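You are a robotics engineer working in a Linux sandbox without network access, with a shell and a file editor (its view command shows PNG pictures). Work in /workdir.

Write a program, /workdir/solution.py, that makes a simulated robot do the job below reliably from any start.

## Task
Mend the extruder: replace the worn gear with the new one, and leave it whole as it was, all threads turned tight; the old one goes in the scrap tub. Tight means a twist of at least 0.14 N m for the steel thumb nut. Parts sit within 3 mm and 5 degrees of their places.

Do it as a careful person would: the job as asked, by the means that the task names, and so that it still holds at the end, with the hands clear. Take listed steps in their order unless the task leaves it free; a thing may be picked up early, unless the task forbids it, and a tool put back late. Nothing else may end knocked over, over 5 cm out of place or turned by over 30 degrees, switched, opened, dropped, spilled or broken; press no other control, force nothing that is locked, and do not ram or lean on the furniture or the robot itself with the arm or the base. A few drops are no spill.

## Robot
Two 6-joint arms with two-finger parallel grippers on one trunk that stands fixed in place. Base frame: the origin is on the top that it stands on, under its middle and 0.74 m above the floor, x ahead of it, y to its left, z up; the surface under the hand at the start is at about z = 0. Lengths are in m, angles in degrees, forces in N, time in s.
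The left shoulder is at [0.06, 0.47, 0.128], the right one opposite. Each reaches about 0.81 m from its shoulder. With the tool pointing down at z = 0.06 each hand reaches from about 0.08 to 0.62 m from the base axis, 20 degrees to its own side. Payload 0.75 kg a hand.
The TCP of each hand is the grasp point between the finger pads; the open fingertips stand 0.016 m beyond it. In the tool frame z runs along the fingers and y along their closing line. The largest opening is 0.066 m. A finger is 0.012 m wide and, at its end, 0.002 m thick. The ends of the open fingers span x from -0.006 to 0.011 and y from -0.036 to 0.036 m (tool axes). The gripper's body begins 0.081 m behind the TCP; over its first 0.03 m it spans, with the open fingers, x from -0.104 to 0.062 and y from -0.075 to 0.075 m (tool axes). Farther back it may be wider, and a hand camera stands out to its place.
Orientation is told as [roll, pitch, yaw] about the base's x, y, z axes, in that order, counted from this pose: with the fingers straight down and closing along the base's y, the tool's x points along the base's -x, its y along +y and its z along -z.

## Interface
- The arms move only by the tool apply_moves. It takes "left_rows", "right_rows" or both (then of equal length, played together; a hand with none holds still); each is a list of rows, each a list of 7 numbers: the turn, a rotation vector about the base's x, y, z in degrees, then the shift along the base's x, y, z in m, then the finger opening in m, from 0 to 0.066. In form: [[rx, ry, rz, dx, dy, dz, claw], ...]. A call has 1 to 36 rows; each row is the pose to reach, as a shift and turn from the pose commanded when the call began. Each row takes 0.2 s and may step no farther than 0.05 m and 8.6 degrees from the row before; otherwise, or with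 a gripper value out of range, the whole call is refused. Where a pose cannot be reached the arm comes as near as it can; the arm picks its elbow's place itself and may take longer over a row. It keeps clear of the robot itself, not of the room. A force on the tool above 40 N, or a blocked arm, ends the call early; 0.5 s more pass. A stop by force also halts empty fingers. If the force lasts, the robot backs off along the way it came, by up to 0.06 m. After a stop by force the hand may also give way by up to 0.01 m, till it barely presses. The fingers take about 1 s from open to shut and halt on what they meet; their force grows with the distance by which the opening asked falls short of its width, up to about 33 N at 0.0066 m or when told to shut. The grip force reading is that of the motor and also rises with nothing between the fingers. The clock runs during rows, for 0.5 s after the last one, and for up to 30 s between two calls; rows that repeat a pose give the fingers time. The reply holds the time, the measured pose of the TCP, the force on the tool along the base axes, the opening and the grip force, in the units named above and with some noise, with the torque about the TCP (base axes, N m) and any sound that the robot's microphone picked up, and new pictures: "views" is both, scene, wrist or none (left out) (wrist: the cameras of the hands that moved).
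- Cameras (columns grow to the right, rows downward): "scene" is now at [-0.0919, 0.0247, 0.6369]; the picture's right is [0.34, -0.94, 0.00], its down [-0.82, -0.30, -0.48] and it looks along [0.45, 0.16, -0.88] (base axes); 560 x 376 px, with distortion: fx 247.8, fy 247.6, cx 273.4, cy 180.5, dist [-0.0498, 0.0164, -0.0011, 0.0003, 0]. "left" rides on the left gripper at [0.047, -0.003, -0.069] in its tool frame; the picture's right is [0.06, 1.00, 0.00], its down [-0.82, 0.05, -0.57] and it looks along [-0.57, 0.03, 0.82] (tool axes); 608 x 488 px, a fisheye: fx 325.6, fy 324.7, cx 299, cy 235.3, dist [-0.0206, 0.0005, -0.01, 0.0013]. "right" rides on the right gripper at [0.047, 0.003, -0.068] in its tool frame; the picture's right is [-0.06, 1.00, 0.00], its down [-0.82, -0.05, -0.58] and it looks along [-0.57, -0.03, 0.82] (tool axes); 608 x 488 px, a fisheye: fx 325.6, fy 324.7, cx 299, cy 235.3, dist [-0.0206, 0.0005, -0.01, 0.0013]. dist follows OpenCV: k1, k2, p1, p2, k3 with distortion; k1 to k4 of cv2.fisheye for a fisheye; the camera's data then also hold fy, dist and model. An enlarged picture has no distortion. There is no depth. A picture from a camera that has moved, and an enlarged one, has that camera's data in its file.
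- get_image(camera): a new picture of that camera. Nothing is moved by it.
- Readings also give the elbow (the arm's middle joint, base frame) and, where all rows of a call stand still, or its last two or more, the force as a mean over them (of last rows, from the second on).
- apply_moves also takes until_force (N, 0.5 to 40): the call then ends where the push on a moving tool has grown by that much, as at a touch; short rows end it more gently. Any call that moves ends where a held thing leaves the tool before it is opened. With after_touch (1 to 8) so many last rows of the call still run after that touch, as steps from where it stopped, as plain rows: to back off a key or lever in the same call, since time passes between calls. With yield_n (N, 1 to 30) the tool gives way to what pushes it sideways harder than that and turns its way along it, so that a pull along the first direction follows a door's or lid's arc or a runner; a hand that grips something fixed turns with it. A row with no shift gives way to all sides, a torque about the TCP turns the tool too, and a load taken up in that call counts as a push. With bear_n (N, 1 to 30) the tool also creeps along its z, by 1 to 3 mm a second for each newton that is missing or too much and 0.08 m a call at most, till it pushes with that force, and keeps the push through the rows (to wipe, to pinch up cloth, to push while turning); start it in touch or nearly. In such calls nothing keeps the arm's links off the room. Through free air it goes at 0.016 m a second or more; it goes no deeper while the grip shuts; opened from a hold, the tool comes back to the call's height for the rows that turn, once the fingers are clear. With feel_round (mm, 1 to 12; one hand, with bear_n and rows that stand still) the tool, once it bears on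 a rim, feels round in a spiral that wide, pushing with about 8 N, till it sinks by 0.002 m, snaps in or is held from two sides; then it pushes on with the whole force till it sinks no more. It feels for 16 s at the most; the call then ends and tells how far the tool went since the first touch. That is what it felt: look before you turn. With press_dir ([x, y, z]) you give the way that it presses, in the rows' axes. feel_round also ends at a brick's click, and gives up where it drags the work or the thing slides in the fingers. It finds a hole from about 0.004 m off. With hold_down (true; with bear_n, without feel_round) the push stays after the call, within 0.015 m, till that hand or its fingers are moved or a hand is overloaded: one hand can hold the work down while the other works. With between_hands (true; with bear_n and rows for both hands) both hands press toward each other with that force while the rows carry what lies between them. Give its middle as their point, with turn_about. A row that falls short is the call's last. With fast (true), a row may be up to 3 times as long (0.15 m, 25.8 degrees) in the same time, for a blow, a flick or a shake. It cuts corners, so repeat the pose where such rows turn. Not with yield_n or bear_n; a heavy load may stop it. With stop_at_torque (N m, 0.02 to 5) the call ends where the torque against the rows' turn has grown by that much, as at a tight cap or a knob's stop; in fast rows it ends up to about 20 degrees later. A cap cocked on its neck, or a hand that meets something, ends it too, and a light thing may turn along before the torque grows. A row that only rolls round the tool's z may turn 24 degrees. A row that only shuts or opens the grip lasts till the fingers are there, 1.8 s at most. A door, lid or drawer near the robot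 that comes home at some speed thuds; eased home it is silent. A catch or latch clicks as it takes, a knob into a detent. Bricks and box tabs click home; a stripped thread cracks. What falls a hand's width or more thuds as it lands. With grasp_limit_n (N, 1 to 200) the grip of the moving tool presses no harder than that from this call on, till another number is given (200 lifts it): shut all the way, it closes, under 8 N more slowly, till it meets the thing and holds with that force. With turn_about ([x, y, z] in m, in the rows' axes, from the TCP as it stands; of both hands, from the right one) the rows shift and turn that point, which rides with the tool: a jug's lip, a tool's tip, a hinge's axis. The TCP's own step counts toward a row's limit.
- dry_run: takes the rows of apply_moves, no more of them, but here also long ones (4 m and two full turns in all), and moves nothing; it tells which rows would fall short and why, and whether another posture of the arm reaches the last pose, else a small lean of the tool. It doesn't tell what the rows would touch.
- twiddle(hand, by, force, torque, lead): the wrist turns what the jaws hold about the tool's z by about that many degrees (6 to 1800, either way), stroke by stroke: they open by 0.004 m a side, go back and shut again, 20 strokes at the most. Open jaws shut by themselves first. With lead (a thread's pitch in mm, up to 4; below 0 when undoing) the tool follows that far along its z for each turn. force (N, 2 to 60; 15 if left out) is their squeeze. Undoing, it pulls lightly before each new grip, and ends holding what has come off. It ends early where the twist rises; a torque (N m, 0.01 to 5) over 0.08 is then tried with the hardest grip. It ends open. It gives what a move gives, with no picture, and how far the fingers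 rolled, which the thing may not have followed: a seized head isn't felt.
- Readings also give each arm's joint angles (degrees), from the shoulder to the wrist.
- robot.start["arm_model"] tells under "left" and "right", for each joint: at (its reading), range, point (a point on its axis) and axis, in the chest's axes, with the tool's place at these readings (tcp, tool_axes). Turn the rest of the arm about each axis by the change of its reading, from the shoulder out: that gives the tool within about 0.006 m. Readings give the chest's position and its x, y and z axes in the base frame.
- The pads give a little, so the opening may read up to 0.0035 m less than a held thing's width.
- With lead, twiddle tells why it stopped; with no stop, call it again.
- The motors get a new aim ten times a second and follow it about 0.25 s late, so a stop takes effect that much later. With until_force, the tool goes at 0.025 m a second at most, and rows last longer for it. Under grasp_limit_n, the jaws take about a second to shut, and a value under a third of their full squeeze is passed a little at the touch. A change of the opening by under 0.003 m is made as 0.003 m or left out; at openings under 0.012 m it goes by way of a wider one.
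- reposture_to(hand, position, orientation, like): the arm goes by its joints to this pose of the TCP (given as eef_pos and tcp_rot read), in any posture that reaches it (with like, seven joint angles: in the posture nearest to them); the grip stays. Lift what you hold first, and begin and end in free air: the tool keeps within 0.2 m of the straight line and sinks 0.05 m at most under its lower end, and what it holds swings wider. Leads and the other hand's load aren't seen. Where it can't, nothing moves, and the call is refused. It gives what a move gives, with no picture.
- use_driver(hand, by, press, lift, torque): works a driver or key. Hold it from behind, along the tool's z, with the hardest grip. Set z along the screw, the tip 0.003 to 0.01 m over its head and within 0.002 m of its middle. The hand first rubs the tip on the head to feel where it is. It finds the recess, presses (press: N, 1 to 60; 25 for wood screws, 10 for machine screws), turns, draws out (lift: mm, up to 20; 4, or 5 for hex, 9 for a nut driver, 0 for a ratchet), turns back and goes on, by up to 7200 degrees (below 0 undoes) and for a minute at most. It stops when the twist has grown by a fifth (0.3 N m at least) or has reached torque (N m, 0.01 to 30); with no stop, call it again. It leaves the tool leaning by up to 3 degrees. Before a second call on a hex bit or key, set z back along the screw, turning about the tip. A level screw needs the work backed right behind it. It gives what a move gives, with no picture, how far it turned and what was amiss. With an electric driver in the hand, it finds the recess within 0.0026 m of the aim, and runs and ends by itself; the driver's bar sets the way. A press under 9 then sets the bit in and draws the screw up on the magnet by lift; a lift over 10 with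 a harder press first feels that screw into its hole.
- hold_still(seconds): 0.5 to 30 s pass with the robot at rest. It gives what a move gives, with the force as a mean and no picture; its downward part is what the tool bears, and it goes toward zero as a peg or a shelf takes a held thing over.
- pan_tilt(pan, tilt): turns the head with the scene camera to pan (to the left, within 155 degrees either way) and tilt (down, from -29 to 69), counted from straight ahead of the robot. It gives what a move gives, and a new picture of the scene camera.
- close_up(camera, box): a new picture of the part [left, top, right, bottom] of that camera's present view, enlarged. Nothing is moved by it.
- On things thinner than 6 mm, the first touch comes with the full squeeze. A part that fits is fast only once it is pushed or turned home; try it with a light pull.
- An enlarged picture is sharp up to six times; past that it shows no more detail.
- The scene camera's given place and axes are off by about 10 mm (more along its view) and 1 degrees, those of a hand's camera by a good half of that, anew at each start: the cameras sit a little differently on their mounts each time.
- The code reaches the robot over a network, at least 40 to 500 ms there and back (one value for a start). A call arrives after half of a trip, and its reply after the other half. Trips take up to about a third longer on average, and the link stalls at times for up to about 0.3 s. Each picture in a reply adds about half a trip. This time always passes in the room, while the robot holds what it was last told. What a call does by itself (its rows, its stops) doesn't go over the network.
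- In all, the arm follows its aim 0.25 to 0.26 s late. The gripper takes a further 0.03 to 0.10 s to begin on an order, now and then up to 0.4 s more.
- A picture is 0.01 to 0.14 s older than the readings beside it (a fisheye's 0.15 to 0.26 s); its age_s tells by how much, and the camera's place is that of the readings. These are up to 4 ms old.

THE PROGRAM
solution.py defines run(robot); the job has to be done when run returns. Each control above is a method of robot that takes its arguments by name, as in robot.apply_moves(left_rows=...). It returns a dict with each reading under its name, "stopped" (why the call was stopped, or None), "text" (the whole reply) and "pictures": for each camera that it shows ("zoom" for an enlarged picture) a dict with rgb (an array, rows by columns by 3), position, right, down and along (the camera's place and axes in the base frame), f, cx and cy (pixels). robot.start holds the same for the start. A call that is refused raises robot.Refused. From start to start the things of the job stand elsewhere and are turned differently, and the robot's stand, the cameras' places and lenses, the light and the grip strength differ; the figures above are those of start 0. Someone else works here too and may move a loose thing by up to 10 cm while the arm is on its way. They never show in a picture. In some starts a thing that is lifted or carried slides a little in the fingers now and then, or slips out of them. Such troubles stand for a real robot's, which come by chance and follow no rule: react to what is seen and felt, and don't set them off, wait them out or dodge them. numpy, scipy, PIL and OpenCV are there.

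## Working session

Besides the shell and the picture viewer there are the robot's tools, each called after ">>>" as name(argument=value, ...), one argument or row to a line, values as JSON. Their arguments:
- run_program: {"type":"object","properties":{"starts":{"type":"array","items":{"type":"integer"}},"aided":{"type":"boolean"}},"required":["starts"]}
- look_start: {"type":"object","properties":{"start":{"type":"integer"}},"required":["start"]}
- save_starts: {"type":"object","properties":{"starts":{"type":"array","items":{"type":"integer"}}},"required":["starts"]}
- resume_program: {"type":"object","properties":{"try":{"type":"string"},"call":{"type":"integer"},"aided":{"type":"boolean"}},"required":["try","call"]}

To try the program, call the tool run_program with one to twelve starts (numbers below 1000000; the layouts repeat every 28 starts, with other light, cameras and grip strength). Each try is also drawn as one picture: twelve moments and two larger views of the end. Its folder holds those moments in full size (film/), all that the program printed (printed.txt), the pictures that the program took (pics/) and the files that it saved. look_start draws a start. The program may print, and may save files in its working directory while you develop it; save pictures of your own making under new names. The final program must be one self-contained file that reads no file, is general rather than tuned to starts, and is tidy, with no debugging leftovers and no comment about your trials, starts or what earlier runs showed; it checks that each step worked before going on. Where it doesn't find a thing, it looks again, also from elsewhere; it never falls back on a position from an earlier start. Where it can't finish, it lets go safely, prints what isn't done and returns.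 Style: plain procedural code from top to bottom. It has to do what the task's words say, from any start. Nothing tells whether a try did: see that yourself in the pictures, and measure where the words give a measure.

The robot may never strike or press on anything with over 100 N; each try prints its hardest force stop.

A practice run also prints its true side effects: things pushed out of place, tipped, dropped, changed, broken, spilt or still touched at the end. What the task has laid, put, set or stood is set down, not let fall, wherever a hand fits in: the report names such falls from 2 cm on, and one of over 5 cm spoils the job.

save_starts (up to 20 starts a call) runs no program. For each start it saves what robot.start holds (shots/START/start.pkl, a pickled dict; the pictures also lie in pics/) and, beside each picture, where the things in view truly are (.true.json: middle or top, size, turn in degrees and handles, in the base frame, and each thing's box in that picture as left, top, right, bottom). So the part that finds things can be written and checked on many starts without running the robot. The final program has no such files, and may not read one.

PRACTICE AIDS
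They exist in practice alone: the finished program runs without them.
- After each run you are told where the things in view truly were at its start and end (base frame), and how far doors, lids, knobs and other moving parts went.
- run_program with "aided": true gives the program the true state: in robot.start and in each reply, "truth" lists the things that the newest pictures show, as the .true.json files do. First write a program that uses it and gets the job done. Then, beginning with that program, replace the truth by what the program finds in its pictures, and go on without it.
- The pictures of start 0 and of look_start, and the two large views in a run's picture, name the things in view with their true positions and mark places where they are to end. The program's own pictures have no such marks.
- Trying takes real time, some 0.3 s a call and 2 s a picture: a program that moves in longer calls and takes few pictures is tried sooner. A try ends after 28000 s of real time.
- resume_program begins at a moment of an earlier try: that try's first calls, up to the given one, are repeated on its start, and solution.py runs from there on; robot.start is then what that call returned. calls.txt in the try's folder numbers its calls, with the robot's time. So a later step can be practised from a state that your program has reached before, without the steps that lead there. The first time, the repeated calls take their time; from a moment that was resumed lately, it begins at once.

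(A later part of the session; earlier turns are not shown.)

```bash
    """Bring a point of the tool to where it would be with the tool at T.

    The joints' friction leaves the tool off its command by an amount that depends on how it came.
    So it comes the same way each time, and the command is corrected by what was left."""
    arm = ARM[hand]
    outward = at(0, 0, 0, heading(hand, T))
    command = nudge(command_for(hand, T), np.r_[0, 0, 0, carry(outward, (.6, -1.2, 7))])
    for attempt in range(tries):
        way = [nudge(command, np.r_[0, 0, 3 * side, carry(outward, (-4 * s, 6 * side, 30 * s))])
               for s in (1, 1, .8, .6, .44, .3, .2, .12, .06, 0) for side in [ramp(s, .3, 1)]]
        clear = raised(arm['aim'], max(way[0][2, 3] - arm['aim'][2, 3], 0))
        send(robot, hand, between(hand, arm['aim'], clear) + between(hand, clear, way[0]) + way[1:])
        miss = gap(tool(hand) @ point, T @ point)
        log('  approach', miss.round(2))  #D
        if norm(miss[3:5]) < tolerance and abs(miss[2]) < max(tolerance, .4) and -4 < miss[5] < 2:
            return True
        command = nudge(command, miss * [0, 0, 1, 1, 1, 1] * (1 if attempt == 0 else .7))
    return False


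def lower(robot, hand, z, point=np.eye(4), stride=3.):
    """Let a point of the tool down to height z. Tells whether it got there, or met something before."""
    arm = ARM[hand]
    heights, asked = [(tool(hand) @ point)[2, 3]], []
    while heights[-1] > z + .5:
        asked.append(np.clip(.8 * (heights[-1] - z), 1., stride))
        send(robot, hand, [raised(arm['aim'], -asked[-1] * s) for s in (.5, 1)])
        heights.append((tool(hand) @ point)[2, 3])
        log('  lower', (tool(hand) @ point)[:3, 3].round(1), gap(measured(hand), arm['aim'])[3:].round(1), NOW[hand + '_ft_force'])  #D
        for back in range(1, len(heights)):
            pushed = sum(asked[-back:])
            if pushed >= 5:
                if heights[-1 - back] - heights[-1] < .25 * pushed:
                    return False
                break
    return True


# ---------------------------------------------------------------------------- choosing how to hold the hand

def obstacles(ignored):
    """Boxes (pose, half sizes) that the gripper has to keep clear of."""
    boxes = [(ROOM['extruder'] @ at(0, 0, 33), (32, 66, 33)), (ROOM['extruder'] @ at(0, 0, 56), (12, 64, 56))]
    if 'leaflet' in ROOM:
        boxes.append(ROOM['leaflet'])
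    if 'tub' in ROOM and ignored != 'tub':
        boxes.append((raised(ROOM['tub'], -15), (45, 60, 15)))
    return boxes + [(T @ at(0, 0, SHAPE[part]['half'][2]), SHAPE[part]['half'])
                    for part, T in PLACE.items() if part != ignored and part not in MOUNTED]


def clearance(T, boxes):
    """The least distance of the gripper from the boxes; below 0 where it is in one."""
    least = np.inf
    for box, half in boxes:
        beyond = abs(carry(inv(box) @ T, GRIPPER)) - half
        least = min(least, (norm(np.maximum(beyond, 0), axis=1) + np.minimum(beyond.max(1), 0)).min())
    return least


def within_reach(hand, T):
    wrist = carry(raised(T, max(TRAVEL - T[2, 3], 0)), (0, 0, -WRIST)) - SHOULDER[hand]
    return norm(wrist) < ARM_LENGTH and norm(wrist[:2]) > 110 and abs(roll_of(hand, T)) < 155


def passable(robot, hand, T):
    """Asks the robot whether the arm gets to T, with a little room to spare."""
    inward = at(*carry(at(0, 0, 0, heading(hand, T)), (-7, 0, -3)))
    path = [ARM[hand]['aim']]
    for command in route(hand, raised(T, 40)) + [inward @ command_for(hand, T)]:
        path += between(hand, path[-1], command, 150, 40)
    return 'short' not in robot.dry_run(**{hand + '_rows': rows_for(hand, path[1:])})['text']


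def choose(robot, options, ignored=None):
    """Of the options (drawback, hand, tool pose), the hand and pose with most room that can be reached."""
    boxes = obstacles(ignored)
    ranked = []
    for drawback, hand, T in options:
        if within_reach(hand, T):
            above = raised(T, max(TRAVEL - 20 - T[2, 3], 0))
            way = between(hand, raised(in_lane(T), -20), above, 40) + between(hand, above, T, 60)
            room = min(clearance(step, boxes) for step in way)
            ranked.append((drawback + .02 * abs(roll_of(hand, T)) - min(room, 15), hand, T, room))
    for _, hand, T, room in sorted(ranked, key=lambda option: option[0])[:120]:
        park(robot, other_than(hand))
        if room > -10 and passable(robot, hand, T):
            log('choose', hand, brief(T), 'roll', round(roll_of(hand, T)), 'room', round(room, 1))  #D
            return hand, T
    raise RuntimeError('no hand gets there')


def lean_to_reach(hand, point):
    """The leans of the fingers with which the hand reaches the point."""
    x, y, _ = point - SHOULDER[hand]
    return [lean for lean in (0, 6, -6, 12, -12, 17, -17, 22, -22, -30)
            if within_reach(hand, stance(point, np.degrees(np.arctan2(y, x)), lean))]


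# ---------------------------------------------------------------------------- looking

def camera_pose(shot):
    axes = Rotation.from_matrix(np.array([shot['right'], shot['down'], shot['along']]).T)
    return pose(np.degrees(axes.as_rotvec()), 1000 * np.array(shot['position']))


def close_up(robot, camera, box):
    shot = robot.close_up(camera=camera, box=[int(edge) for edge in box])['pictures']['zoom']
    return {'rgb': shot['rgb'].astype('f4'), 'hidden': np.zeros(shot['rgb'].shape[:2], 'u1'),
            'f': shot['f'], 'cx': shot['cx'], 'cy': shot['cy'], 'eye': camera_pose(shot)}


def scene_picture(robot, area, z=0.):
    """An enlarged picture of this area from the scene camera."""
    where = project(ROOM['head'], lattice(area[:2], area[2:], (0, z)))
    size = ROOM['head']['size']
    pic = close_up(robot, 'scene', np.r_[np.maximum(where.min(0), 0), np.minimum(where.max(0), size)])
    pic['eye'] = ROOM['scene error'] @ pic['eye']
    keep('scene', pic)  #D
    return pic


def both_fingers(hand, points):
    return [(points + [0, opening(hand) / 2, 0]) * [1, side, 1] for side in (-1, 1)]


def hand_picture(robot, hand):
    """A picture from the hand's camera, with the fingers masked. The first one also tells, from the
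    fingers' edges, how the camera sits on its mount."""
    arm = ARM[hand]
    pic = close_up(robot, hand, HAND_VIEW)
    if not arm['mount known']:
        pic['eye'] = arm['mount']
        model = [('finger', points, False) for points in both_fingers(hand, FINGER_TIP)]
        T = best_shift(pic, model, np.eye(4), lattice(*[range(-10, 11)] * 3))
        T, count, share = fit(pic, model, T, (.7, 10), (12, 8, 5, 3, 3), 5)
        log('mount', hand, count, round(share, 2), gap(np.eye(4), T).round(2))  #D
        if count > 80:
            arm['mount'], arm['mount known'] = inv(T) @ arm['mount'], True
    pic['eye'] = tool(hand) @ arm['mount']
    for body in FINGER:
        for points in both_fingers(hand, body):
            hide(pic['hidden'], project(pic, carry(tool(hand), points)))
    keep(hand, pic)  #D
    return pic


def take_bearings(pic, hand):
    """Learn from the extruder in the picture where the hand truly is."""
    arm, model = ARM[hand], extruder_model()
    span = range(-8, 9, 2) if arm['sighted'] else range(-40, 41, 2)
    T = best_shift(pic, model, ROOM['extruder'], lattice(span, span, (0,)))
    T = fit(pic, model, T, (5, 10), (20, 14, 10), 6)[0]
    T, count, share = fit(pic, model, T, (5, 10), (10, 6, 3, 3), 5)
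    true = ROOM['extruder'] @ inv(T) @ tool(hand)
    log('bearings', hand, count, round(share, 2), 'change', gap(tool(hand), true).round(2))  #D
    keep('bearings', pic, model, T)  #D
    if count < 110 or share < .5:
        arm['sighted'] = False
        raise RuntimeError('the %s hand does not see the extruder well' % hand)
    error = gap(measured(hand), true)
    arm['error'] = np.r_[carry(at(0, 0, 0, -heading(hand, true)), error[:3]), error[3:]]
    arm['sighted'] = True
    pic['eye'] = tool(hand) @ arm['mount']


def get_acquainted(robot, hand):
    """Before a hand works, it looks at the extruder."""
    arm = ARM[hand]
    if arm['sighted'] and arm['mount known']:
        return
    side = np.sign(SHOULDER[hand][1])
    for x, y in ((0, 40), (-20, 60), (15, 20), (0, 90)):
        point = carry(ROOM['extruder'], (x, y * side, 150))
        travel(robot, hand, stance(point, -90 * side, lean_to_reach(hand, point)[0]))
        if not arm['holds']:
            fingers(robot, hand, 30)
        try:
            take_bearings(hand_picture(robot, hand), hand)
        except RuntimeError:
            continue
        if arm['mount known']:
            return
    raise RuntimeError('the %s hand cannot find the extruder' % hand)


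def look_at(robot, hand, part):
    """Find the part with the hand's camera, near where it is thought to be."""
    pic, guess = hand_picture(robot, hand), PLACE[part]
    if part in MOUNTED:
        take_bearings(pic, hand)
        heights = range(-6, 7, 2) if SHAPE[part] is NUT else (0, 3)
        T = confirm(pic, part, [raised(guess, z) for z in heights], (.5, 2))
    else:
        slack = (3, 5) if part == 'bridge' else (1, 5)
        T = confirm(pic, part, [guess], slack)
        if T is None or apart(T, guess) > 3:
            T = confirm(pic, part, [guess] + guesses_for([pic], part, around(guess, 110), guess[2, 3], .5), slack)
    log('look', part, brief(T), truth(part))  #D
    if T is None:
        MOUNTED.discard(part)
        del PLACE[part]
        raise RuntimeError('the %s is not where it was' % part)
    keep('part', pic, SHAPE[part]['model'], T)  #D
    PLACE[part] = T
    return T


def look_in_hand(robot, hand):
    """Measure how the part lies in the fingers. Gives the picture, with the part masked."""
    arm = ARM[hand]
    pic, part = hand_picture(robot, hand), arm['holds']
    guess = tool(hand) @ arm['grip']
    T = confirm(pic, part, [guess], (3, 3))
    if T is None or norm(gap(guess, T)[3:]) > 1.5:
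        shifts = lattice((-6, -3, 0, 3, 6), (0,), (-3, 0, 3, 6))
        T = confirm(pic, part, [tool(hand) @ at(*shift) @ arm['grip'] for shift in shifts], (6, 4))
    if T is None:
        raise RuntimeError('the %s does not lie well in the fingers' % part)
    log('in hand', part, gap(guess, T).round(2), brief(T), truth(part))  #D
    keep('held', pic, SHAPE[part]['model'], T)  #D
    arm['grip'] = inv(tool(hand)) @ T
    for body in SHAPE[part]['bodies']:
        hide(pic['hidden'], project(pic, carry(T, body)))
    return pic


def find_extruder(robot):
    """Find the extruder with the scene camera, and correct that camera's pose by it."""
    for pan in (0, 12, -12):
        shot = robot.pan_tilt(pan=pan, tilt=68)['pictures']['scene']
        ROOM['head'] = {'eye': camera_pose(shot), 'size': shot['rgb'].shape[1::-1],
                        'f': shot['f'], 'cx': shot['cx'], 'cy': shot['cy']}
        ROOM['scene error'] = np.eye(4)
        wide = scene_picture(robot, (-50, 250, -280, 280), 100)
        for bridge in sorted(patches([wide], 'orange', BENCH, 90, 1200), key=lambda T: T[0, 3]):
            pic = scene_picture(robot, around(bridge, 90), 100)
            span = range(-20, 21, 2)
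            T = best_shift(pic, extruder_model(), raised(bridge, -90), lattice(span, span, (0,)))
            T, count, share = fit(pic, extruder_model(), T, (1, 12), (14, 10, 6, 3, 3))
            log('extruder', brief(T), count, round(share, 2))  #D
            keep('extruder', pic, extruder_model(), T)  #D
            if count > 120 and share > .55:
                ROOM['extruder'] = at(T[0, 3], T[1, 3], 0, yaw_of(T))
                ROOM['scene error'] = ROOM['extruder'] @ inv(T)
                return
    raise RuntimeError('the extruder was not found')


def find_leaflet(points, wood):
    """The leaflet stands behind the extruder and leans back. Its foot is where the bare bench ends."""
    x, y = points[:, 0, 0], points[0, :, 1]
    covered = cv2.erode((~wood).astype('u1'), np.ones((35, 1)), anchor=(0, 0)) > 0
    covered[x < ROOM['extruder'][0, 3] + 52] = False
    foot = np.where(covered.any(0), x[covered.argmax(0)], np.inf)
    lines = [(start, slope) for start in np.arange(140, 250, 2.) for slope in np.arange(-.3, .3, .01)]
    start, slope = max(lines, key=lambda line: (abs(foot - line[0] - line[1] * y) < 3).sum())
    on_it = y[abs(foot - start - slope * y) < 4]
    ROOM.pop('leaflet', None)
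    if len(on_it) > 60:
        middle = max(y, key=lambda c: (abs(on_it - c) < 210).sum() - .1 * abs(on_it.mean() - c))
        front = at(start + slope * middle, middle, 0, -np.degrees(np.arctan(slope)))
        ROOM['leaflet'] = (front @ pose((0, 15, 0)) @ at(40, 0, 147), (40, 212, 147))
        log('leaflet', brief(front @ at(77, 0, 0)), len(on_it), truth('leaflet'))  #D


def survey(robot):
    """With the hands out of the way, find the tub, the leaflet and the free bench. Gives the pictures."""
    for hand in ARM:
        park(robot, hand)
    pics = [scene_picture(robot, BENCH[:2] + span) for span in ((BENCH[2], 10), (-10, BENCH[3]))]
    for tub in patches(pics, 'red', BENCH, 30, 4000)[:1]:
        ROOM['tub'] = tub
        log('tub', brief(tub), truth('scrap tub'))  #D
    points = plane(BENCH, 0, 2.)
    image = top_view(pics, points)[0]
    wood = cv2.medianBlur((likeness('wood', image) > .5).astype('u1'), 3) > 0
    find_leaflet(points, wood)
    ROOM['bench'] = (points, wood)
    keep_map(image, wood)  #D
    return pics


def search(robot, part, pics=None):
    """Find a part whose place is not known: with the scene camera, and else with the hands' cameras."""
    pics = pics or survey(robot)
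    for guess in guesses_for(pics, part, BENCH, 0, .8):
        pic = scene_picture(robot, around(guess, 80 if part == 'bridge' else 45), 30)
        T = confirm(pic, part, [guess], (3, 3) if part == 'bridge' else (1, 3))
        if T is not None and -8 < T[2, 3] < 12:
            log('search', part, brief(T), truth(part))  #D
            PLACE[part] = T
            return
    for hand in ARM:
        get_acquainted(robot, hand)
        side = np.sign(SHOULDER[hand][1])
        for y in (40, 120, 200, 280):
            for x in (90, 0):
                view = stance((x, y * side, TRAVEL - 12), -90 * side)
                if passable(robot, hand, view):
                    travel(robot, hand, view)
                    pic = hand_picture(robot, hand)
                    T = confirm(pic, part, guesses_for([pic], part, around(view, 130), 0, .5), (3, 5))
                    if T is not None and -8 < T[2, 3] < 12:
                        PLACE[part] = T
                        return
    raise RuntimeError('the %s was not found' % part)


# ---------------------------------------------------------------------------- handling parts

def grip_point(part, T, lean=0.):
    return carry(T, (0, 0, SHAPE[part]['grip'] + .08 * abs(lean)))


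def fetch(robot, part, goal=None):
    """Pick the part up, in a way that lets the hand take it on to the goal. Gives the hand."""
    for hand, arm in ARM.items():
        if arm['holds'] == part:
            return hand
    if part not in PLACE:
        search(robot, part)
    planned, shape = PLACE[part], SHAPE[part]
    options = []
    for hand in ARM:
        side = np.sign(SHOULDER[hand][1])
        if part == 'bridge':
            yaws = [yaw_of(planned) - 90 * side]
        else:
            yaws = [-90 * side] if part in MOUNTED else range(0, 360, 10)
        ends = [grip_point(part, planned if goal is None else goal)]
        options += [(.3 * abs(lean) + 2 * (hand == 'left'), hand, stance(grip_point(part, planned, lean), yaw, lean))
                    for lean in lean_to_reach(hand, ends[0]) for yaw in yaws]
    hand, grip = choose(robot, options, part)
    arm = ARM[hand]
    get_acquainted(robot, hand)
    travel(robot, hand, raised(grip, 45))
    fingers(robot, hand, shape['width'] + 12)
    offset = inv(at(*planned[:3, 3], yaw_of(planned) * (part == 'bridge'))) @ grip
    for tries in (1, 4):
        T = look_at(robot, hand, part)
        turn = wrap(yaw_of(T) - yaw_of(planned)) if part == 'bridge' else 0
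        if apart(T, planned) > 20 or abs(turn) > 10:
            raise RuntimeError('the %s has been moved' % part)
        grip = at(*T[:3, 3], yaw_of(T) * (part == 'bridge')) @ offset
        approach(robot, hand, raised(grip, 12), 1.2, tries=tries)
    if not lower(robot, hand, grip[2, 3] + .5, stride=5) and tool(hand)[2, 3] > grip[2, 3] + 3:
        raise RuntimeError('the fingers met something on the way to the %s' % part)
    fingers(robot, hand, 0)
    log('gripped', part, opening(hand), gap(grip, tool(hand)).round(1), NOW[hand + '_gripper_force'])  #D
    if not -3.5 < opening(hand) - shape['width'] < 1.5:
        raise RuntimeError('the fingers missed the %s' % part)
    arm['holds'], arm['grip'] = part, at(0, 0, 0) @ inv(tool(hand)) @ PLACE.pop(part)
    if part in MOUNTED:
        MOUNTED.remove(part)
        rise(robot, hand, tool(hand)[2, 3] + SEAT[part][2] - T[2, 3] + 5, 5)
    else:
        rise(robot, hand, tool(hand)[2, 3] + 20, 8)
    return hand


def upright(hand, target, yaw):
    """The tool pose, at about this yaw, at which the held part stands upright at the target."""
    grip = ARM[hand]['grip']
    if ARM[hand]['holds'] == 'bridge':
        return target @ inv(grip)
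    start = stance((0, 0, 0), yaw)
    axis = (start @ grip)[:3, 2]
    across = np.cross(axis, (0, 0, 1))
    T = pose(across / (norm(across) + 1e-9) * np.degrees(np.arccos(min(axis[2], 1.)))) @ start
    return at(*(target[:3, 3] - (T @ grip)[:3, 3])) @ T


def let_go(robot, hand):
    """Open the fingers and draw them up off the part."""
    arm = ARM[hand]
    part = arm['holds']
    send(robot, hand, [raised(arm['aim'], 4)])
    PLACE[part], arm['holds'] = tool(hand) @ arm['grip'], None
    fingers(robot, hand, SHAPE[part]['width'] + 12)
    rise(robot, hand, tool(hand)[2, 3] + 25, 8)


def free_spots(part, reserved=()):
    """Poses on the bench with room for the part and the fingers, with their drawbacks, best first."""
    points, wood = ROOM['bench']
    free = wood.copy()
    for other, T in [item for item in PLACE.items() if item[0] not in MOUNTED] + list(reserved):
        free &= (abs(carry(inv(T), points)[..., :2]) > SHAPE[other]['half'][:2]).any(2)
    free[[0, -1]] = False
    room = 2 * cv2.distanceTransform(free.astype('u1'), cv2.DIST_L2, 5)
    if part == 'bridge':
        room = cv2.erode(room, np.ones((1, 51)))
    else:
        room = room - SHAPE[part]['half'][0] + 9
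    reach = norm(points[..., :2] - SHOULDER['right'][:2], axis=2)
    drawback = (.04 * norm(points[..., :2] - ROOM['extruder'][:2, 3], axis=2) - np.minimum(room, 38)
                + .3 * np.maximum(190 - reach, 0) + .1 * np.maximum(reach - 450, 0)
                + .2 * np.maximum(points[..., 0] - ROOM['extruder'][0, 3], 0))
    cells = np.argwhere((room > 22)[::4, ::4]) * 4
    return sorted(((drawback[i, j], at(*points[i, j])) for i, j in cells), key=lambda spot: spot[0])


def put_down(robot, hand, targets, ignored=None):
    """Set the held part down at the best of the targets (drawback, pose)."""
    arm = ARM[hand]
    part = arm['holds']
    yaws = (0,) if part == 'bridge' else range(0, 360, 30)
    _, T = choose(robot, [(drawback, hand, upright(hand, target, yaw))
                          for drawback, target in targets for yaw in yaws], ignored)
    floor = (T @ arm['grip'])[2, 3]
    travel(robot, hand, raised(T, 45))
    follow(robot, hand, [command_for(hand, raised(T, 14))], 8)
    lower(robot, hand, floor - 15, arm['grip'])
    height = (tool(hand) @ arm['grip'])[2, 3] - floor
    log('put', part, round(height, 1), truth(part))  #D
    if height > 7:
        ROOM['changed'] = True
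        raise RuntimeError('something is in the way of the %s' % part)
    let_go(robot, hand)
    look_at(robot, hand, part)


def lay_aside(robot, part):
    hand = fetch(robot, part)
    if ROOM.pop('changed', False):
        survey(robot)
    reserved = [('bridge', T) for _, T in free_spots('bridge')[:1] if 'bridge' in MOUNTED]
    put_down(robot, hand, free_spots(part, reserved)[:40])


def scrap(robot, part):
    if ROOM.pop('changed', False) or 'tub' not in ROOM:
        survey(robot)
    if 'tub' not in ROOM:
        raise RuntimeError('the scrap tub was not found')
    hand = fetch(robot, part, raised(ROOM['tub'], -26))
    put_down(robot, hand, [(0, raised(ROOM['tub'], -26))], 'tub')
    survey(robot)
    if (abs(carry(inv(ROOM['tub']), PLACE[part][:3, 3])[:2]) > (22, 37)).any():
        raise RuntimeError('the %s is not in the tub' % part)


def mount(robot, part):
    """Thread the part onto its pin and let it down to its seat."""
    _, rest, tip = SEAT[part]
    if part == 'bridge' and not ARM['right']['holds']:
        get_acquainted(robot, 'right')
        travel(robot, 'right', stance(carry(ROOM['extruder'], (0, 0, 128)), yaw_of(ROOM['extruder']) + 90))
        take_bearings(hand_picture(robot, 'right'), 'right')
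    hand = fetch(robot, part, seat_of(part))
    arm = ARM[hand]
    yaw = -90 * np.sign(SHOULDER[hand][1])
    travel(robot, hand, upright(hand, seat_of(part, tip + 30), yaw))
    for attempt in range(8):
        approach(robot, hand, upright(hand, seat_of(part, tip + 15), yaw), 1, tries=1)
        pic = look_in_hand(robot, hand)
        if part != 'bridge':
            take_bearings(pic, hand)
        aside = carry(at(0, 0, 0, 137.5 * attempt), (.7 * (attempt > 1), 0, 0))
        target = upright(hand, at(*aside) @ seat_of(part, tip + 3), yaw)
        approach(robot, hand, target, .5, arm['grip'], 8)
        threaded = lower(robot, hand, tip - 4, arm['grip'], 1.7)
        log('thread', part, attempt, threaded, truth(part))  #D
        if threaded:
            break
    else:
        raise RuntimeError('the %s does not go onto its pin' % part)
    for turn in (4, -8, 6, 0):
        lower(robot, hand, rest - 6, arm['grip'], 4)
        height = (tool(hand) @ arm['grip'])[2, 3] - rest
        log('seat', part, round(height, 1), truth(part))  #D
        if height < 2.5 or not turn:
            break
        follow(robot, hand, [nudge(arm['aim'], np.array([0, 0, turn * (part != 'bridge'), 0, 0, 5]))])
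    if height > 2.5:
        raise RuntimeError('the %s does not go down' % part)
    let_go(robot, hand)
    MOUNTED.add(part)
    miss = gap(seat_of(part), look_at(robot, hand, part))
    if norm(miss[3:5]) > 2.5 or abs(miss[5]) > 2:
        raise RuntimeError('the %s does not sit right' % part)


# ---------------------------------------------------------------------------- turning the nuts

def nut_height(robot, nut):
    """Look at the nut on its stud. Gives the height of its underside."""
    get_acquainted(robot, 'right')
    travel(robot, 'right', stance(grip_point(nut, seat_of(nut, NUT_LOOSE + 28)), 90))
    fingers(robot, 'right', 28)
    return look_at(robot, 'right', nut)[2, 3]


def straddle(robot, nut, offset):
    """Put the open fingers round the nut, its axis so far from the tool's."""
    T = stance(grip_point(nut, seat_of(nut, PLACE[nut][2, 3])), 90) @ at(PAD[0] - offset, 0, 0)
    approach(robot, 'right', raised(T, 12), 1., tries=4)
    if not lower(robot, 'right', T[2, 3] + 1, stride=5):
        raise RuntimeError('the fingers met something on the way to the %s' % nut)
    send(robot, 'right', [raised(ARM['right']['aim'], 4)])


def twist(robot, nut, degrees, torque=None):
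    """One slow stroke with the nut in the middle of the pads. Tells whether the torque was reached."""
    straddle(robot, nut, PAD[0])
    fingers(robot, 'right', 0)
    axis = ARM['right']['aim'] @ at(PAD[0], 0, 0)
    before = NOW['right_moment'][2]  #D
    reached = send(robot, 'right', [axis @ at(0, 0, 0, -angle) @ at(-PAD[0], 0, 0)
                                    for angle in np.linspace(0, degrees, 13)], torque=torque)
    log('twist', nut, degrees, torque, reached, before, NOW['right_moment'][2], opening('right'), truth(nut))  #D
    fingers(robot, 'right', 28)
    return reached


def stroke_range(nut):
    """The widest range of the wrist's roll over the nut, either side of 0, that is clear of the leaflet."""
    centre = stance(grip_point(nut, seat_of(nut, NUT_DOWN)), 90)
    boxes = [ROOM['leaflet']] if 'leaflet' in ROOM else []
    ends = []
    for way in (-1, 1):
        angle = 40
        while angle < 150 and clearance(centre @ at(0, 0, 0, -way * (angle + 10)), boxes) > 10:
            angle += 10
        ends.append(way * angle)
    return ends


def spin(robot, nut, turns, torque=None):
    """Turn the nut stroke by stroke, counterclockwise for turns above 0, or until the torque is met."""
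    arm = ARM['right']
    start, end = stroke_range(nut)[::1 if turns > 0 else -1]
    height = PLACE[nut][2, 3]
    straddle(robot, nut, 0)
    hub = arm['aim']
    for _ in range(int(abs(turns) * 360 / abs(end - start)) + 1):
        goal = carry(seat_of(nut, height), (0, 0, NUT['grip'] + PAD[2]))
        hub = at(*np.clip(.6 * (goal - tool('right')[:3, 3]), -3, 3)) @ hub
        now = wrap(yaw_of(arm['aim']) - yaw_of(hub))
        back, forth = ([hub @ at(0, 0, 0, -angle) for angle in np.linspace(a, b, int(abs(b - a) / 22) + 2)]
                       for a, b in ((now, start), (start, end)))
        send(robot, 'right', [arm['aim']] + back, 27)
        if tool('right')[2, 3] < NUT_DOWN + 16.5:
            raise RuntimeError('the fingers have sunk onto the bridge')
        reached = send(robot, 'right', forth, 0, torque)
        log('  stroke', (tool('right')[:3, 3] - goal).round(1), opening('right'), NOW['right_moment'][2], reached, truth(nut))  #D
        height = np.clip(height + PITCH * (end - start) / 360, NUT_DOWN, NUT_LOOSE)
        if reached:
            break
    fingers(robot, 'right', 28)
    rise(robot, 'right', tool('right')[2, 3] + 15)


def unscrew(robot, nut):
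    """Turn the nut until it has left the thread and only rests on the stud."""
    height = nut_height(robot, nut)
    for _ in range(4):
        if height < NUT_DOWN + .7:
            twist(robot, nut, 60)
        spin(robot, nut, (NUT_LOOSE - height) / PITCH + 1)
        height = nut_height(robot, nut)
        if height > NUT_LOOSE - .7:
            return
    raise RuntimeError('the %s does not come loose' % nut)


def screw_down(robot, nut):
    """Run the nut down to the bridge, then tighten it until two strokes have met a twist over 0.14 N m."""
    if nut not in MOUNTED:
        mount(robot, nut)
    for _ in range(4):
        height = nut_height(robot, nut)
        if height < NUT_DOWN + .7:
            break
        spin(robot, nut, -(height - NUT_DOWN) / PITCH - 1.5, .15)
    else:
        raise RuntimeError('the %s does not run down' % nut)
    met = 0
    for torque in (.2, .2, .2, .18, .18, .18, .16, .16, .16, .16):
        met += twist(robot, nut, -60, torque)
        if met == 2:
            return
    raise RuntimeError('the %s does not get tight' % nut)


# ---------------------------------------------------------------------------- the job

def recover(robot):
    """After a mishap: note what has left the fingers, open empty ones, and lift the hands."""
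    for hand, arm in ARM.items():
        if arm['parked']:
            continue
        if arm['holds'] and opening(hand) < SHAPE[arm['holds']]['width'] - 4:
            arm['holds'] = None
        if not arm['holds']:
            fingers(robot, hand, max(opening(hand), 30))
        rise(robot, hand, TRAVEL - 20, 8)
        swing_to(robot, hand, measured(hand))


def persist(robot, action, part):
    """Do one step of the job, and begin it anew after a mishap."""
    for remaining in reversed(range(8)):
        try:
            stage(robot, action, part)  #D
            return action(robot, part)
        except (RuntimeError, robot.Refused) as trouble:
            log('TROUBLE', action.__name__, part, trouble, truth(part))  #D
            recover(robot)
            if not remaining:
                raise


def begin(robot):
    NOW.update(robot.start)
    for store in (ARM, ROOM, PLACE, MOUNTED):
        store.clear()
    for hand in SHOULDER:
        ARM[hand] = {'aim': measured(hand), 'width': min(opening(hand), 66.), 'error': np.zeros(6),
                     'mount': inv(measured(hand)) @ camera_pose(robot.start['pictures'][hand]),
                     'mount known': False, 'sighted': False, 'parked': False, 'holds': None}
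    for hand in ARM:
        park(robot, hand)
    MOUNTED.update(set(SHAPE) - {'new gear'})
    find_extruder(robot)
    for part in MOUNTED:
        PLACE[part] = seat_of(part, NUT_DOWN if SHAPE[part] is NUT else None)
    search(robot, 'new gear')


STEPS = [(unscrew, 'right nut'), (lay_aside, 'right nut'), (unscrew, 'left nut'), (lay_aside, 'left nut'),
         (lay_aside, 'bridge'), (lay_aside, 'bearing'), (scrap, 'worn gear'),
         (mount, 'new gear'), (mount, 'bearing'), (mount, 'bridge'),
         (screw_down, 'right nut'), (screw_down, 'left nut')]


def run(robot):
    done = 0
    try:
        begin(robot)
        for action, part in STEPS:
            persist(robot, action, part)
            done += 1
        print('The gear is replaced and both nuts are tight.')
    except (RuntimeError, robot.Refused) as trouble:
        print('Stopped: %s. Not done: %s.' % (trouble, ', '.join(
            '%s the %s' % (action.__name__.replace('_', ' '), part) for action, part in STEPS[done:])))
    for hand in ARM:
        park(robot, hand)
E
python3 - <<'E'
s=open('sol.py').read()
s=s.replace("""        follow(robot, hand, [in_lane(arm['aim']), at(0, 40 * side, 50) @ in_lane(pose(turn_of(arm['aim']), rest[:3, 3]))
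                             @ np.eye(4)])
""","""        follow(robot, hand, [in_lane(arm['aim']), raised(in_lane(rest), 60)])
""")
s=s.replace("at(0, 0, 0) @ inv(tool(hand))","inv(tool(hand))")
open('sol.py','w').write(s)
E
cat > dev.py <<'E'


# ============================ dev hooks
import pickle, time, traceback, builtins, copy
np.set_printoptions(suppress=True, linewidth=200)
DEV = {'calls': 0, 'truth': {}, 'n': 0, 't0': time.time(), 'stage': 0, 'save': True}
def log(*a):
    if DEV.get('stdout'): return builtins.print(*a)
    with open('log.txt', 'a') as f: builtins.print('%d %.0f' % (DEV['calls'], NOW.get('clock', 0)), *a, file=f)
def brief(T):
    return None if T is None else '(%.1f %.1f %.1f y%.1f t%.1f)' % (*T[:3, 3], yaw_of(T), tilt_of(T))
def truth(part):
    key = 'nut' if 'nut' in part else part
    ts = [t for n, l in DEV['truth'].items() if key in n for t in l]
    return 'T' + ' '.join('(%d %d %d y%s t%s)' % (*[round(1000 * v) for v in t.get('centre', t.get('top'))], t.get('yaw'), t.get('tilt')) for t in ts) if ts else ''
def drawn(pic, model, T, scale=1):
    im = cv2.resize(pic['rgb'].astype('u1'), None, fx=scale, fy=scale, interpolation=cv2.INTER_CUBIC)
    for kind, points, normals, where in outlines(pic, model, T, 4):
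        e, tr = find_edges(pic, kind, where, normals, 3)
        for a, b, t in zip(where, e, tr):
            u = ((a + .5) * scale - .5).round().astype(int)
            cv2.circle(im, tuple(map(int, u)), scale // 2, (0, 255, 0) if t > .3 and norm(a - b) < 1.3 else (255, 0, 255) if t > .3 else (255, 0, 0), -1)
    return im
def keep(name, pic, model=None, T=None):
    if not DEV['save']: return
    base = 'k%04d_%s' % (DEV['calls'], name)
    if model is None:
        pickle.dump(({**pic, 'rgb': cv2.imencode('.png', pic['rgb'].astype('u1'))[1], 'hidden': cv2.imencode('.png', pic['hidden'])[1]}, state()), open(base + '.pkl', 'wb'))
    else:
        cv2.imwrite(base + '.jpg', drawn(pic, model, T)[..., ::-1], [cv2.IMWRITE_JPEG_QUALITY, 92])
def load(f):
    pic, st = pickle.load(open(f, 'rb'))
    pic['rgb'] = cv2.imdecode(pic['rgb'], -1).astype('f4'); pic['hidden'] = cv2.imdecode(pic['hidden'], -1)
    restore(st)
    return pic
def keep_map(image, wood):
    if DEV['save']: cv2.imwrite('k%04d_map.jpg' % DEV['calls'], np.vstack([image, image * np.where(wood, .3, 1)[..., None]])[::-1, ::-1, ::-1].astype('u1'))
def state(full=False):
    return {'NOW': {k: v for k, v in NOW.items() if k not in ('pictures', 'arm_model')}, 'ARM': ARM, 'PLACE': PLACE, 'MOUNTED': MOUNTED,
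            'ROOM': {k: v for k, v in ROOM.items() if full or k != 'bench'}, 'calls': DEV['calls']}
def restore(st):
    for n in ('NOW', 'ARM', 'PLACE', 'MOUNTED', 'ROOM'):
        globals()[n].clear(); globals()[n].update(st[n])
    DEV['calls'] = st['calls']
def stage(robot, action, part):
    log('==== STAGE', action.__name__, part, 'real %.0f' % (time.time() - DEV['t0']))
    pickle.dump({**state(True), 'step': STEPS.index((action, part)) if (action, part) in STEPS else None}, open('s%04d.pkl' % DEV['calls'], 'wb'))
class Counted:
    def __init__(self, robot): self.r = robot; self.start = robot.start; self.Refused = robot.Refused; self.note(robot.start)
    def note(self, r):
        new = {}
        for t in r.get('truth', []): new.setdefault(t['name'], []).append(t)
        if new: DEV['truth'] = new
    def __getattr__(self, n):
        def call(**k):
            DEV['calls'] += 1
            r = getattr(self.r, n)(**k); self.note(r)
            extra = [l for l in r['text'].split('\n') if any(w in l for w in ('sound', 'thud', 'click', 'crack', 'heard', 'reach,', 'stopped'))]
            if extra and n != 'dry_run': log('  TEXT', extra)
            return r
        return call
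real_run = run
def run(robot):
    robot = Counted(robot)
    try: main(robot)
    except Exception: log('CRASH', traceback.format_exc()); raise
    log('END real %.0f' % (time.time() - DEV['t0']))
def main(robot): real_run(robot)
def resume(robot, f, last=None):
    st = pickle.load(open('/workdir/runs/' + f, 'rb')); restore(st); NOW.update(robot.start)
    for action, part in STEPS[st['step']:last]: persist(robot, action, part)
E
cat > mk.py <<'E'
import sys,py_compile
s=open('sol.py').read()
if sys.argv[1:]==['final']: s=''.join(l for l in s.splitlines(True) if not l.rstrip().endswith('#D'))
else: s+=open('dev.py').read()+(''.join(a+'\n' for a in sys.argv[1:]))
open('solution.py','w').write(s);py_compile.compile('solution.py',doraise=True)
E
python3 mk.py 'def main(robot):
    begin(robot)
    for h in ARM: get_acquainted(robot,h)
    for p in ("bridge","left nut"): log(p,[(round(d),brief(T)) for d,T in free_spots(p)[:2]])
    log(stroke_range("left nut"),stroke_range("right nut"))
    stage(robot,*STEPS[0])'; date
```

```text
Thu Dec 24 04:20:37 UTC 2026
```

>>> run_program(
  starts=[28,41,43],
  aided=true,
)

```text
start 28: the program crashed; ended at 31 s after 22 calls; force stops 1, the hardest at 40 N; side effects: none; picture: runs/021_start28/film.png
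truly, at the start (base frame, m): new gear middle [0.009, 0.126, 0.014], turned -104.0 degrees; gear bridge middle [0.095, -0.02, 0.09], turned -90.0 degrees; steel thumb nut middle [0.095, 0.034, 0.101], turned -90.0 degrees; steel thumb nut middle [0.095, -0.074, 0.101], turned -90.0 degrees; worn gear middle [0.095, -0.028, 0.062], turned -90.0 degrees; scrap tub top [0.095, 0.25, 0.004], turned -90.0 degrees; leaflet middle [0.265, -0.016, 0.142], turned -89.0 degrees; scrap tub middle [0.095, 0.25, 0.015], turned -90.0 degrees
truly, at the end (base frame, m): new gear middle [0.009, 0.126, 0.014], turned -104.0 degrees; gear bridge middle [0.095, -0.02, 0.09], turned -90.0 degrees; steel thumb nut middle [0.095, 0.034, 0.101], turned -90.0 degrees; steel thumb nut middle [0.095, -0.074, 0.101], turned -90.0 degrees; worn gear middle [0.095, -0.028, 0.062], turned -90.0 degrees; scrap tub top [0.095, 0.25, 0.004], turned -90.0 degrees; gear holder middle [0.105, -0.21, 0.009], turned -90.0 degrees; scrap tub middle [0.095, 0.25, 0.015], turned -90.0 degrees; leaflet middle [0.265, -0.016, 0.142], turned -89.0 degrees
Traceback (most recent call last):
  File "solution.py", line 1247, in run
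    try: main(robot)
         ~~~~^^^^^^^
  File "solution.py", line 1256, in main
    for h in ARM: get_acquainted(robot,h)
                  ~~~~~~~~~~~~~~^^^^^^^^^
  File "solution.py", line 716, in get_acquainted
    raise RuntimeError('the %s hand cannot find the extruder' % hand)
RuntimeError: the right hand cannot find the extruder

start 41: the program ran to its end; ended at 38 s after 27 calls; force stops 0; side effects: none; picture: runs/021_start41/film.png
truly, at the start (base frame, m): new gear middle [0.186, -0.373, 0.014], turned 22.0 degrees; gear bridge middle [0.095, -0.12, 0.09], turned -90.0 degrees; steel thumb nut middle [0.095, -0.066, 0.101], turned -90.0 degrees; steel thumb nut middle [0.095, -0.174, 0.101], turned -90.0 degrees; worn gear middle [0.095, -0.128, 0.062], turned -90.0 degrees; scrap tub top [0.095, 0.15, 0.004], turned -90.0 degrees; leaflet middle [0.243, -0.105, 0.142], turned -88.0 degrees; gear holder middle [0.105, -0.31, 0.009], turned -90.0 degrees
truly, at the end (base frame, m): new gear middle [0.186, -0.373, 0.014], turned 22.0 degrees; gear bridge middle [0.095, -0.12, 0.09], turned -90.0 degrees; steel thumb nut middle [0.095, -0.066, 0.101], turned -90.0 degrees; steel thumb nut middle [0.095, -0.174, 0.101], turned -90.0 degrees; worn gear middle [0.095, -0.128, 0.062], turned -90.0 degrees; scrap tub top [0.095, 0.15, 0.004], turned -90.0 degrees; leaflet middle [0.243, -0.105, 0.142], turned -88.0 degrees; scrap tub middle [0.095, 0.15, 0.015], turned -90.0 degrees; gear holder middle [0.105, -0.31, 0.009], turned -90.0 degrees

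start 43: the program ran to its end; ended at 27 s after 18 calls; force stops 0; side effects: none; picture: runs/021_start43/film.png
truly, at the start (base frame, m): new gear middle [0.002, -0.18, 0.014], turned 60.0 degrees; gear bridge middle [0.095, -0.12, 0.09], turned -90.0 degrees; steel thumb nut middle [0.095, -0.066, 0.101], turned -90.0 degrees; steel thumb nut middle [0.095, -0.174, 0.101], turned -90.0 degrees; worn gear middle [0.095, -0.128, 0.062], turned -90.0 degrees; scrap tub top [0.095, 0.15, 0.004], turned -90.0 degrees; leaflet middle [0.249, -0.197, 0.142], turned -85.0 degrees; gear holder middle [0.105, -0.31, 0.009], turned -90.0 degrees
truly, at the end (base frame, m): new gear middle [0.002, -0.18, 0.014], turned 60.0 degrees; gear bridge middle [0.095, -0.12, 0.09], turned -90.0 degrees; steel thumb nut middle [0.095, -0.066, 0.101], turned -90.0 degrees; steel thumb nut middle [0.095, -0.174, 0.101], turned -90.0 degrees; worn gear middle [0.095, -0.128, 0.062], turned -90.0 degrees; scrap tub top [0.095, 0.15, 0.004], turned -90.0 degrees; leaflet middle [0.249, -0.197, 0.142], turned -85.0 degrees; scrap tub middle [0.095, 0.15, 0.015], turned -90.0 degrees; gear holder middle [0.105, -0.31, 0.009], turned -90.0 degrees
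```

```bash
cd /workdir; cat runs/021*/log.txt | cut -c1-200
```

```text
2 2   TEXT ['stopped (right hand): the force on the tool passed its limit at 40 N (the readings are from after the stop); the commanded pose is now the measured one']
7 8 extruder (100.7 -20.6 -11.2 y-0.9 t0.1) 245 0.72
9 8 tub (102.9 246.9 30.0 y-0.8 t0.0) T(95 250 4 y-90.0 tNone) (95 250 15 y-90.0 t0)
9 8 leaflet (274.4 -56.8 0.0 y-0.6 t0.0) 176 T(265 -16 142 y-89.0 t0)
10 8   fit new gear (15.7 125.3 8.3 y0.4 t1.5) 240 0.92 True
10 8 search new gear (15.7 125.3 8.3 y0.4 t1.5) T(9 126 14 y-104.0 t0)
13 19 mount right 147 0.61 [-0.86 -0.47 -0.78 -0.76 -1.29  0.73]
13 19 bearings right 0 0.0 change [ 0. -0. -0. 40. 40.  0.]
16 23 bearings right 0 0.0 change [ 0.  0. -0. 40. 40.  0.]
19 27 bearings right 0 0.0 change [ 0.  0. -0. 40. 40.  0.]
22 30 bearings right 0 0.0 change [ 0. -0.  0. 40. 40.  0.]
22 30 CRASH Traceback (most recent call last):
  File "solution.py", line 1247, in run
    try: main(robot)
         ~~~~^^^^^^^
  File "solution.py", line 1256, in main
    for h in ARM: get_acquainted(robot,h)
                  ~~~~~~~~~~~~~~^^^^^^^^^
  File "solution.py", line 716, in get_acquainted
    raise RuntimeError('the %s hand cannot find the extruder' % hand)
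RuntimeError: the right hand cannot find the extruder

7 7 extruder (101.1 -116.4 0.1 y0.5 t0.7) 305 0.86
9 7 tub (96.0 153.0 30.0 y-0.0 t0.0) T(95 150 4 y-90.0 tNone) (95 150 15 y-90.0 t0)
9 7 leaflet (253.0 -98.9 0.0 y2.3 t0.0) 171 T(243 -105 142 y-88.0 t0)
10 7   fit new gear (191.2 -364.9 7.0 y-0.0 t1.0) 223 0.85 True
10 7 search new gear (191.2 -364.9 7.0 y-0.0 t1.0) T(186 -373 14 y22.0 t0)
13 16 mount right 80 0.35 [-0.18 -0.35 -1.52  9.69 -2.74  7.89]
13 16 bearings right 365 0.93 change [ 4.03  1.04 -0.88 -6.42 29.14 -3.93]
16 20 mount right 73 0.3 [ 0.4  -0.25  0.57 10.91  0.96  3.6 ]
16 20 bearings right 305 0.89 change [-0.11  0.05  0.03 -0.5  -0.7  -2.11]
19 23 mount right 71 0.3 [ 0.29 -0.91 -1.03 10.54 -2.18  4.98]
19 23 bearings right 357 0.87 change [-0.06 -0.01  0.05  1.19  0.64  0.03]
22 27 mount right 152 0.53 [ 0.16 -0.01 -0.25 13.74 -0.31 -6.33]
22 27 bearings right 325 0.96 change [  0.07   0.01   0.24   0.24 -14.21   6.04]
27 37 mount left 114 0.5 [-0.    0.45  0.89 -7.79  1.44  1.23]
27 37 bearings left 400 0.95 change [-2.36  4.56  4.21 -3.41  0.71  6.39]
27 37 bridge [(-34, '(14.0 -144.0 0.0 y-0.0 t0.0)'), (-34, '(14.0 -152.0 0.0 y-0.0 t0.0)')]
27 37 left nut [(-35, '(14.0 -120.0 0.0 y-0.0 t0.0)'), (-35, '(14.0 -112.0 0.0 y-0.0 t0.0)')]
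27 37 [-150, 150] [-150, 150]
27 37 ==== STAGE unscrew right nut real 37
27 37 END real 37
7 8 extruder (101.7 -122.8 -15.5 y0.1 t0.5) 316 0.88
9 8 tub (98.5 146.5 30.0 y-0.0 t0.0) T(95 150 4 y-90.0 tNone) (95 150 15 y-90.0 t0)
9 8 leaflet (259.8 -205.1 0.0 y5.1 t0.0) 172 T(249 -197 142 y-85.0 t0)
10 8   fit new gear (6.6 -181.0 9.5 y-0.1 t0.8) 236 0.9 True
10 8 search new gear (6.6 -181.0 9.5 y-0.1 t0.8) T(2 -180 14 y60.0 t0)
13 16 mount right 147 0.53 [-0.68  0.11 -0.7   4.78 -1.62 -6.92]
13 16 bearings right 407 0.97 change [ 0.15 -0.46  3.59  6.57 -0.79 -1.38]
18 27 mount left 121 0.54 [ 0.28 -0.3   0.22 -7.76  4.84 -0.91]
18 27 bearings left 330 0.92 change [ 2.68  1.56  1.5  11.99  7.08 -3.23]
18 27 bridge [(-32, '(-58.0 -128.0 0.0 y-0.0 t0.0)'), (-32, '(-58.0 -136.0 0.0 y-0.0 t0.0)')]
18 27 left nut [(-35, '(22.0 -104.0 0.0 y-0.0 t0.0)'), (-35, '(22.0 -96.0 0.0 y-0.0 t0.0)')]
18 27 [-60, 150] [-150, 150]
18 27 ==== STAGE unscrew right nut real 25
18 27 END real 25
```

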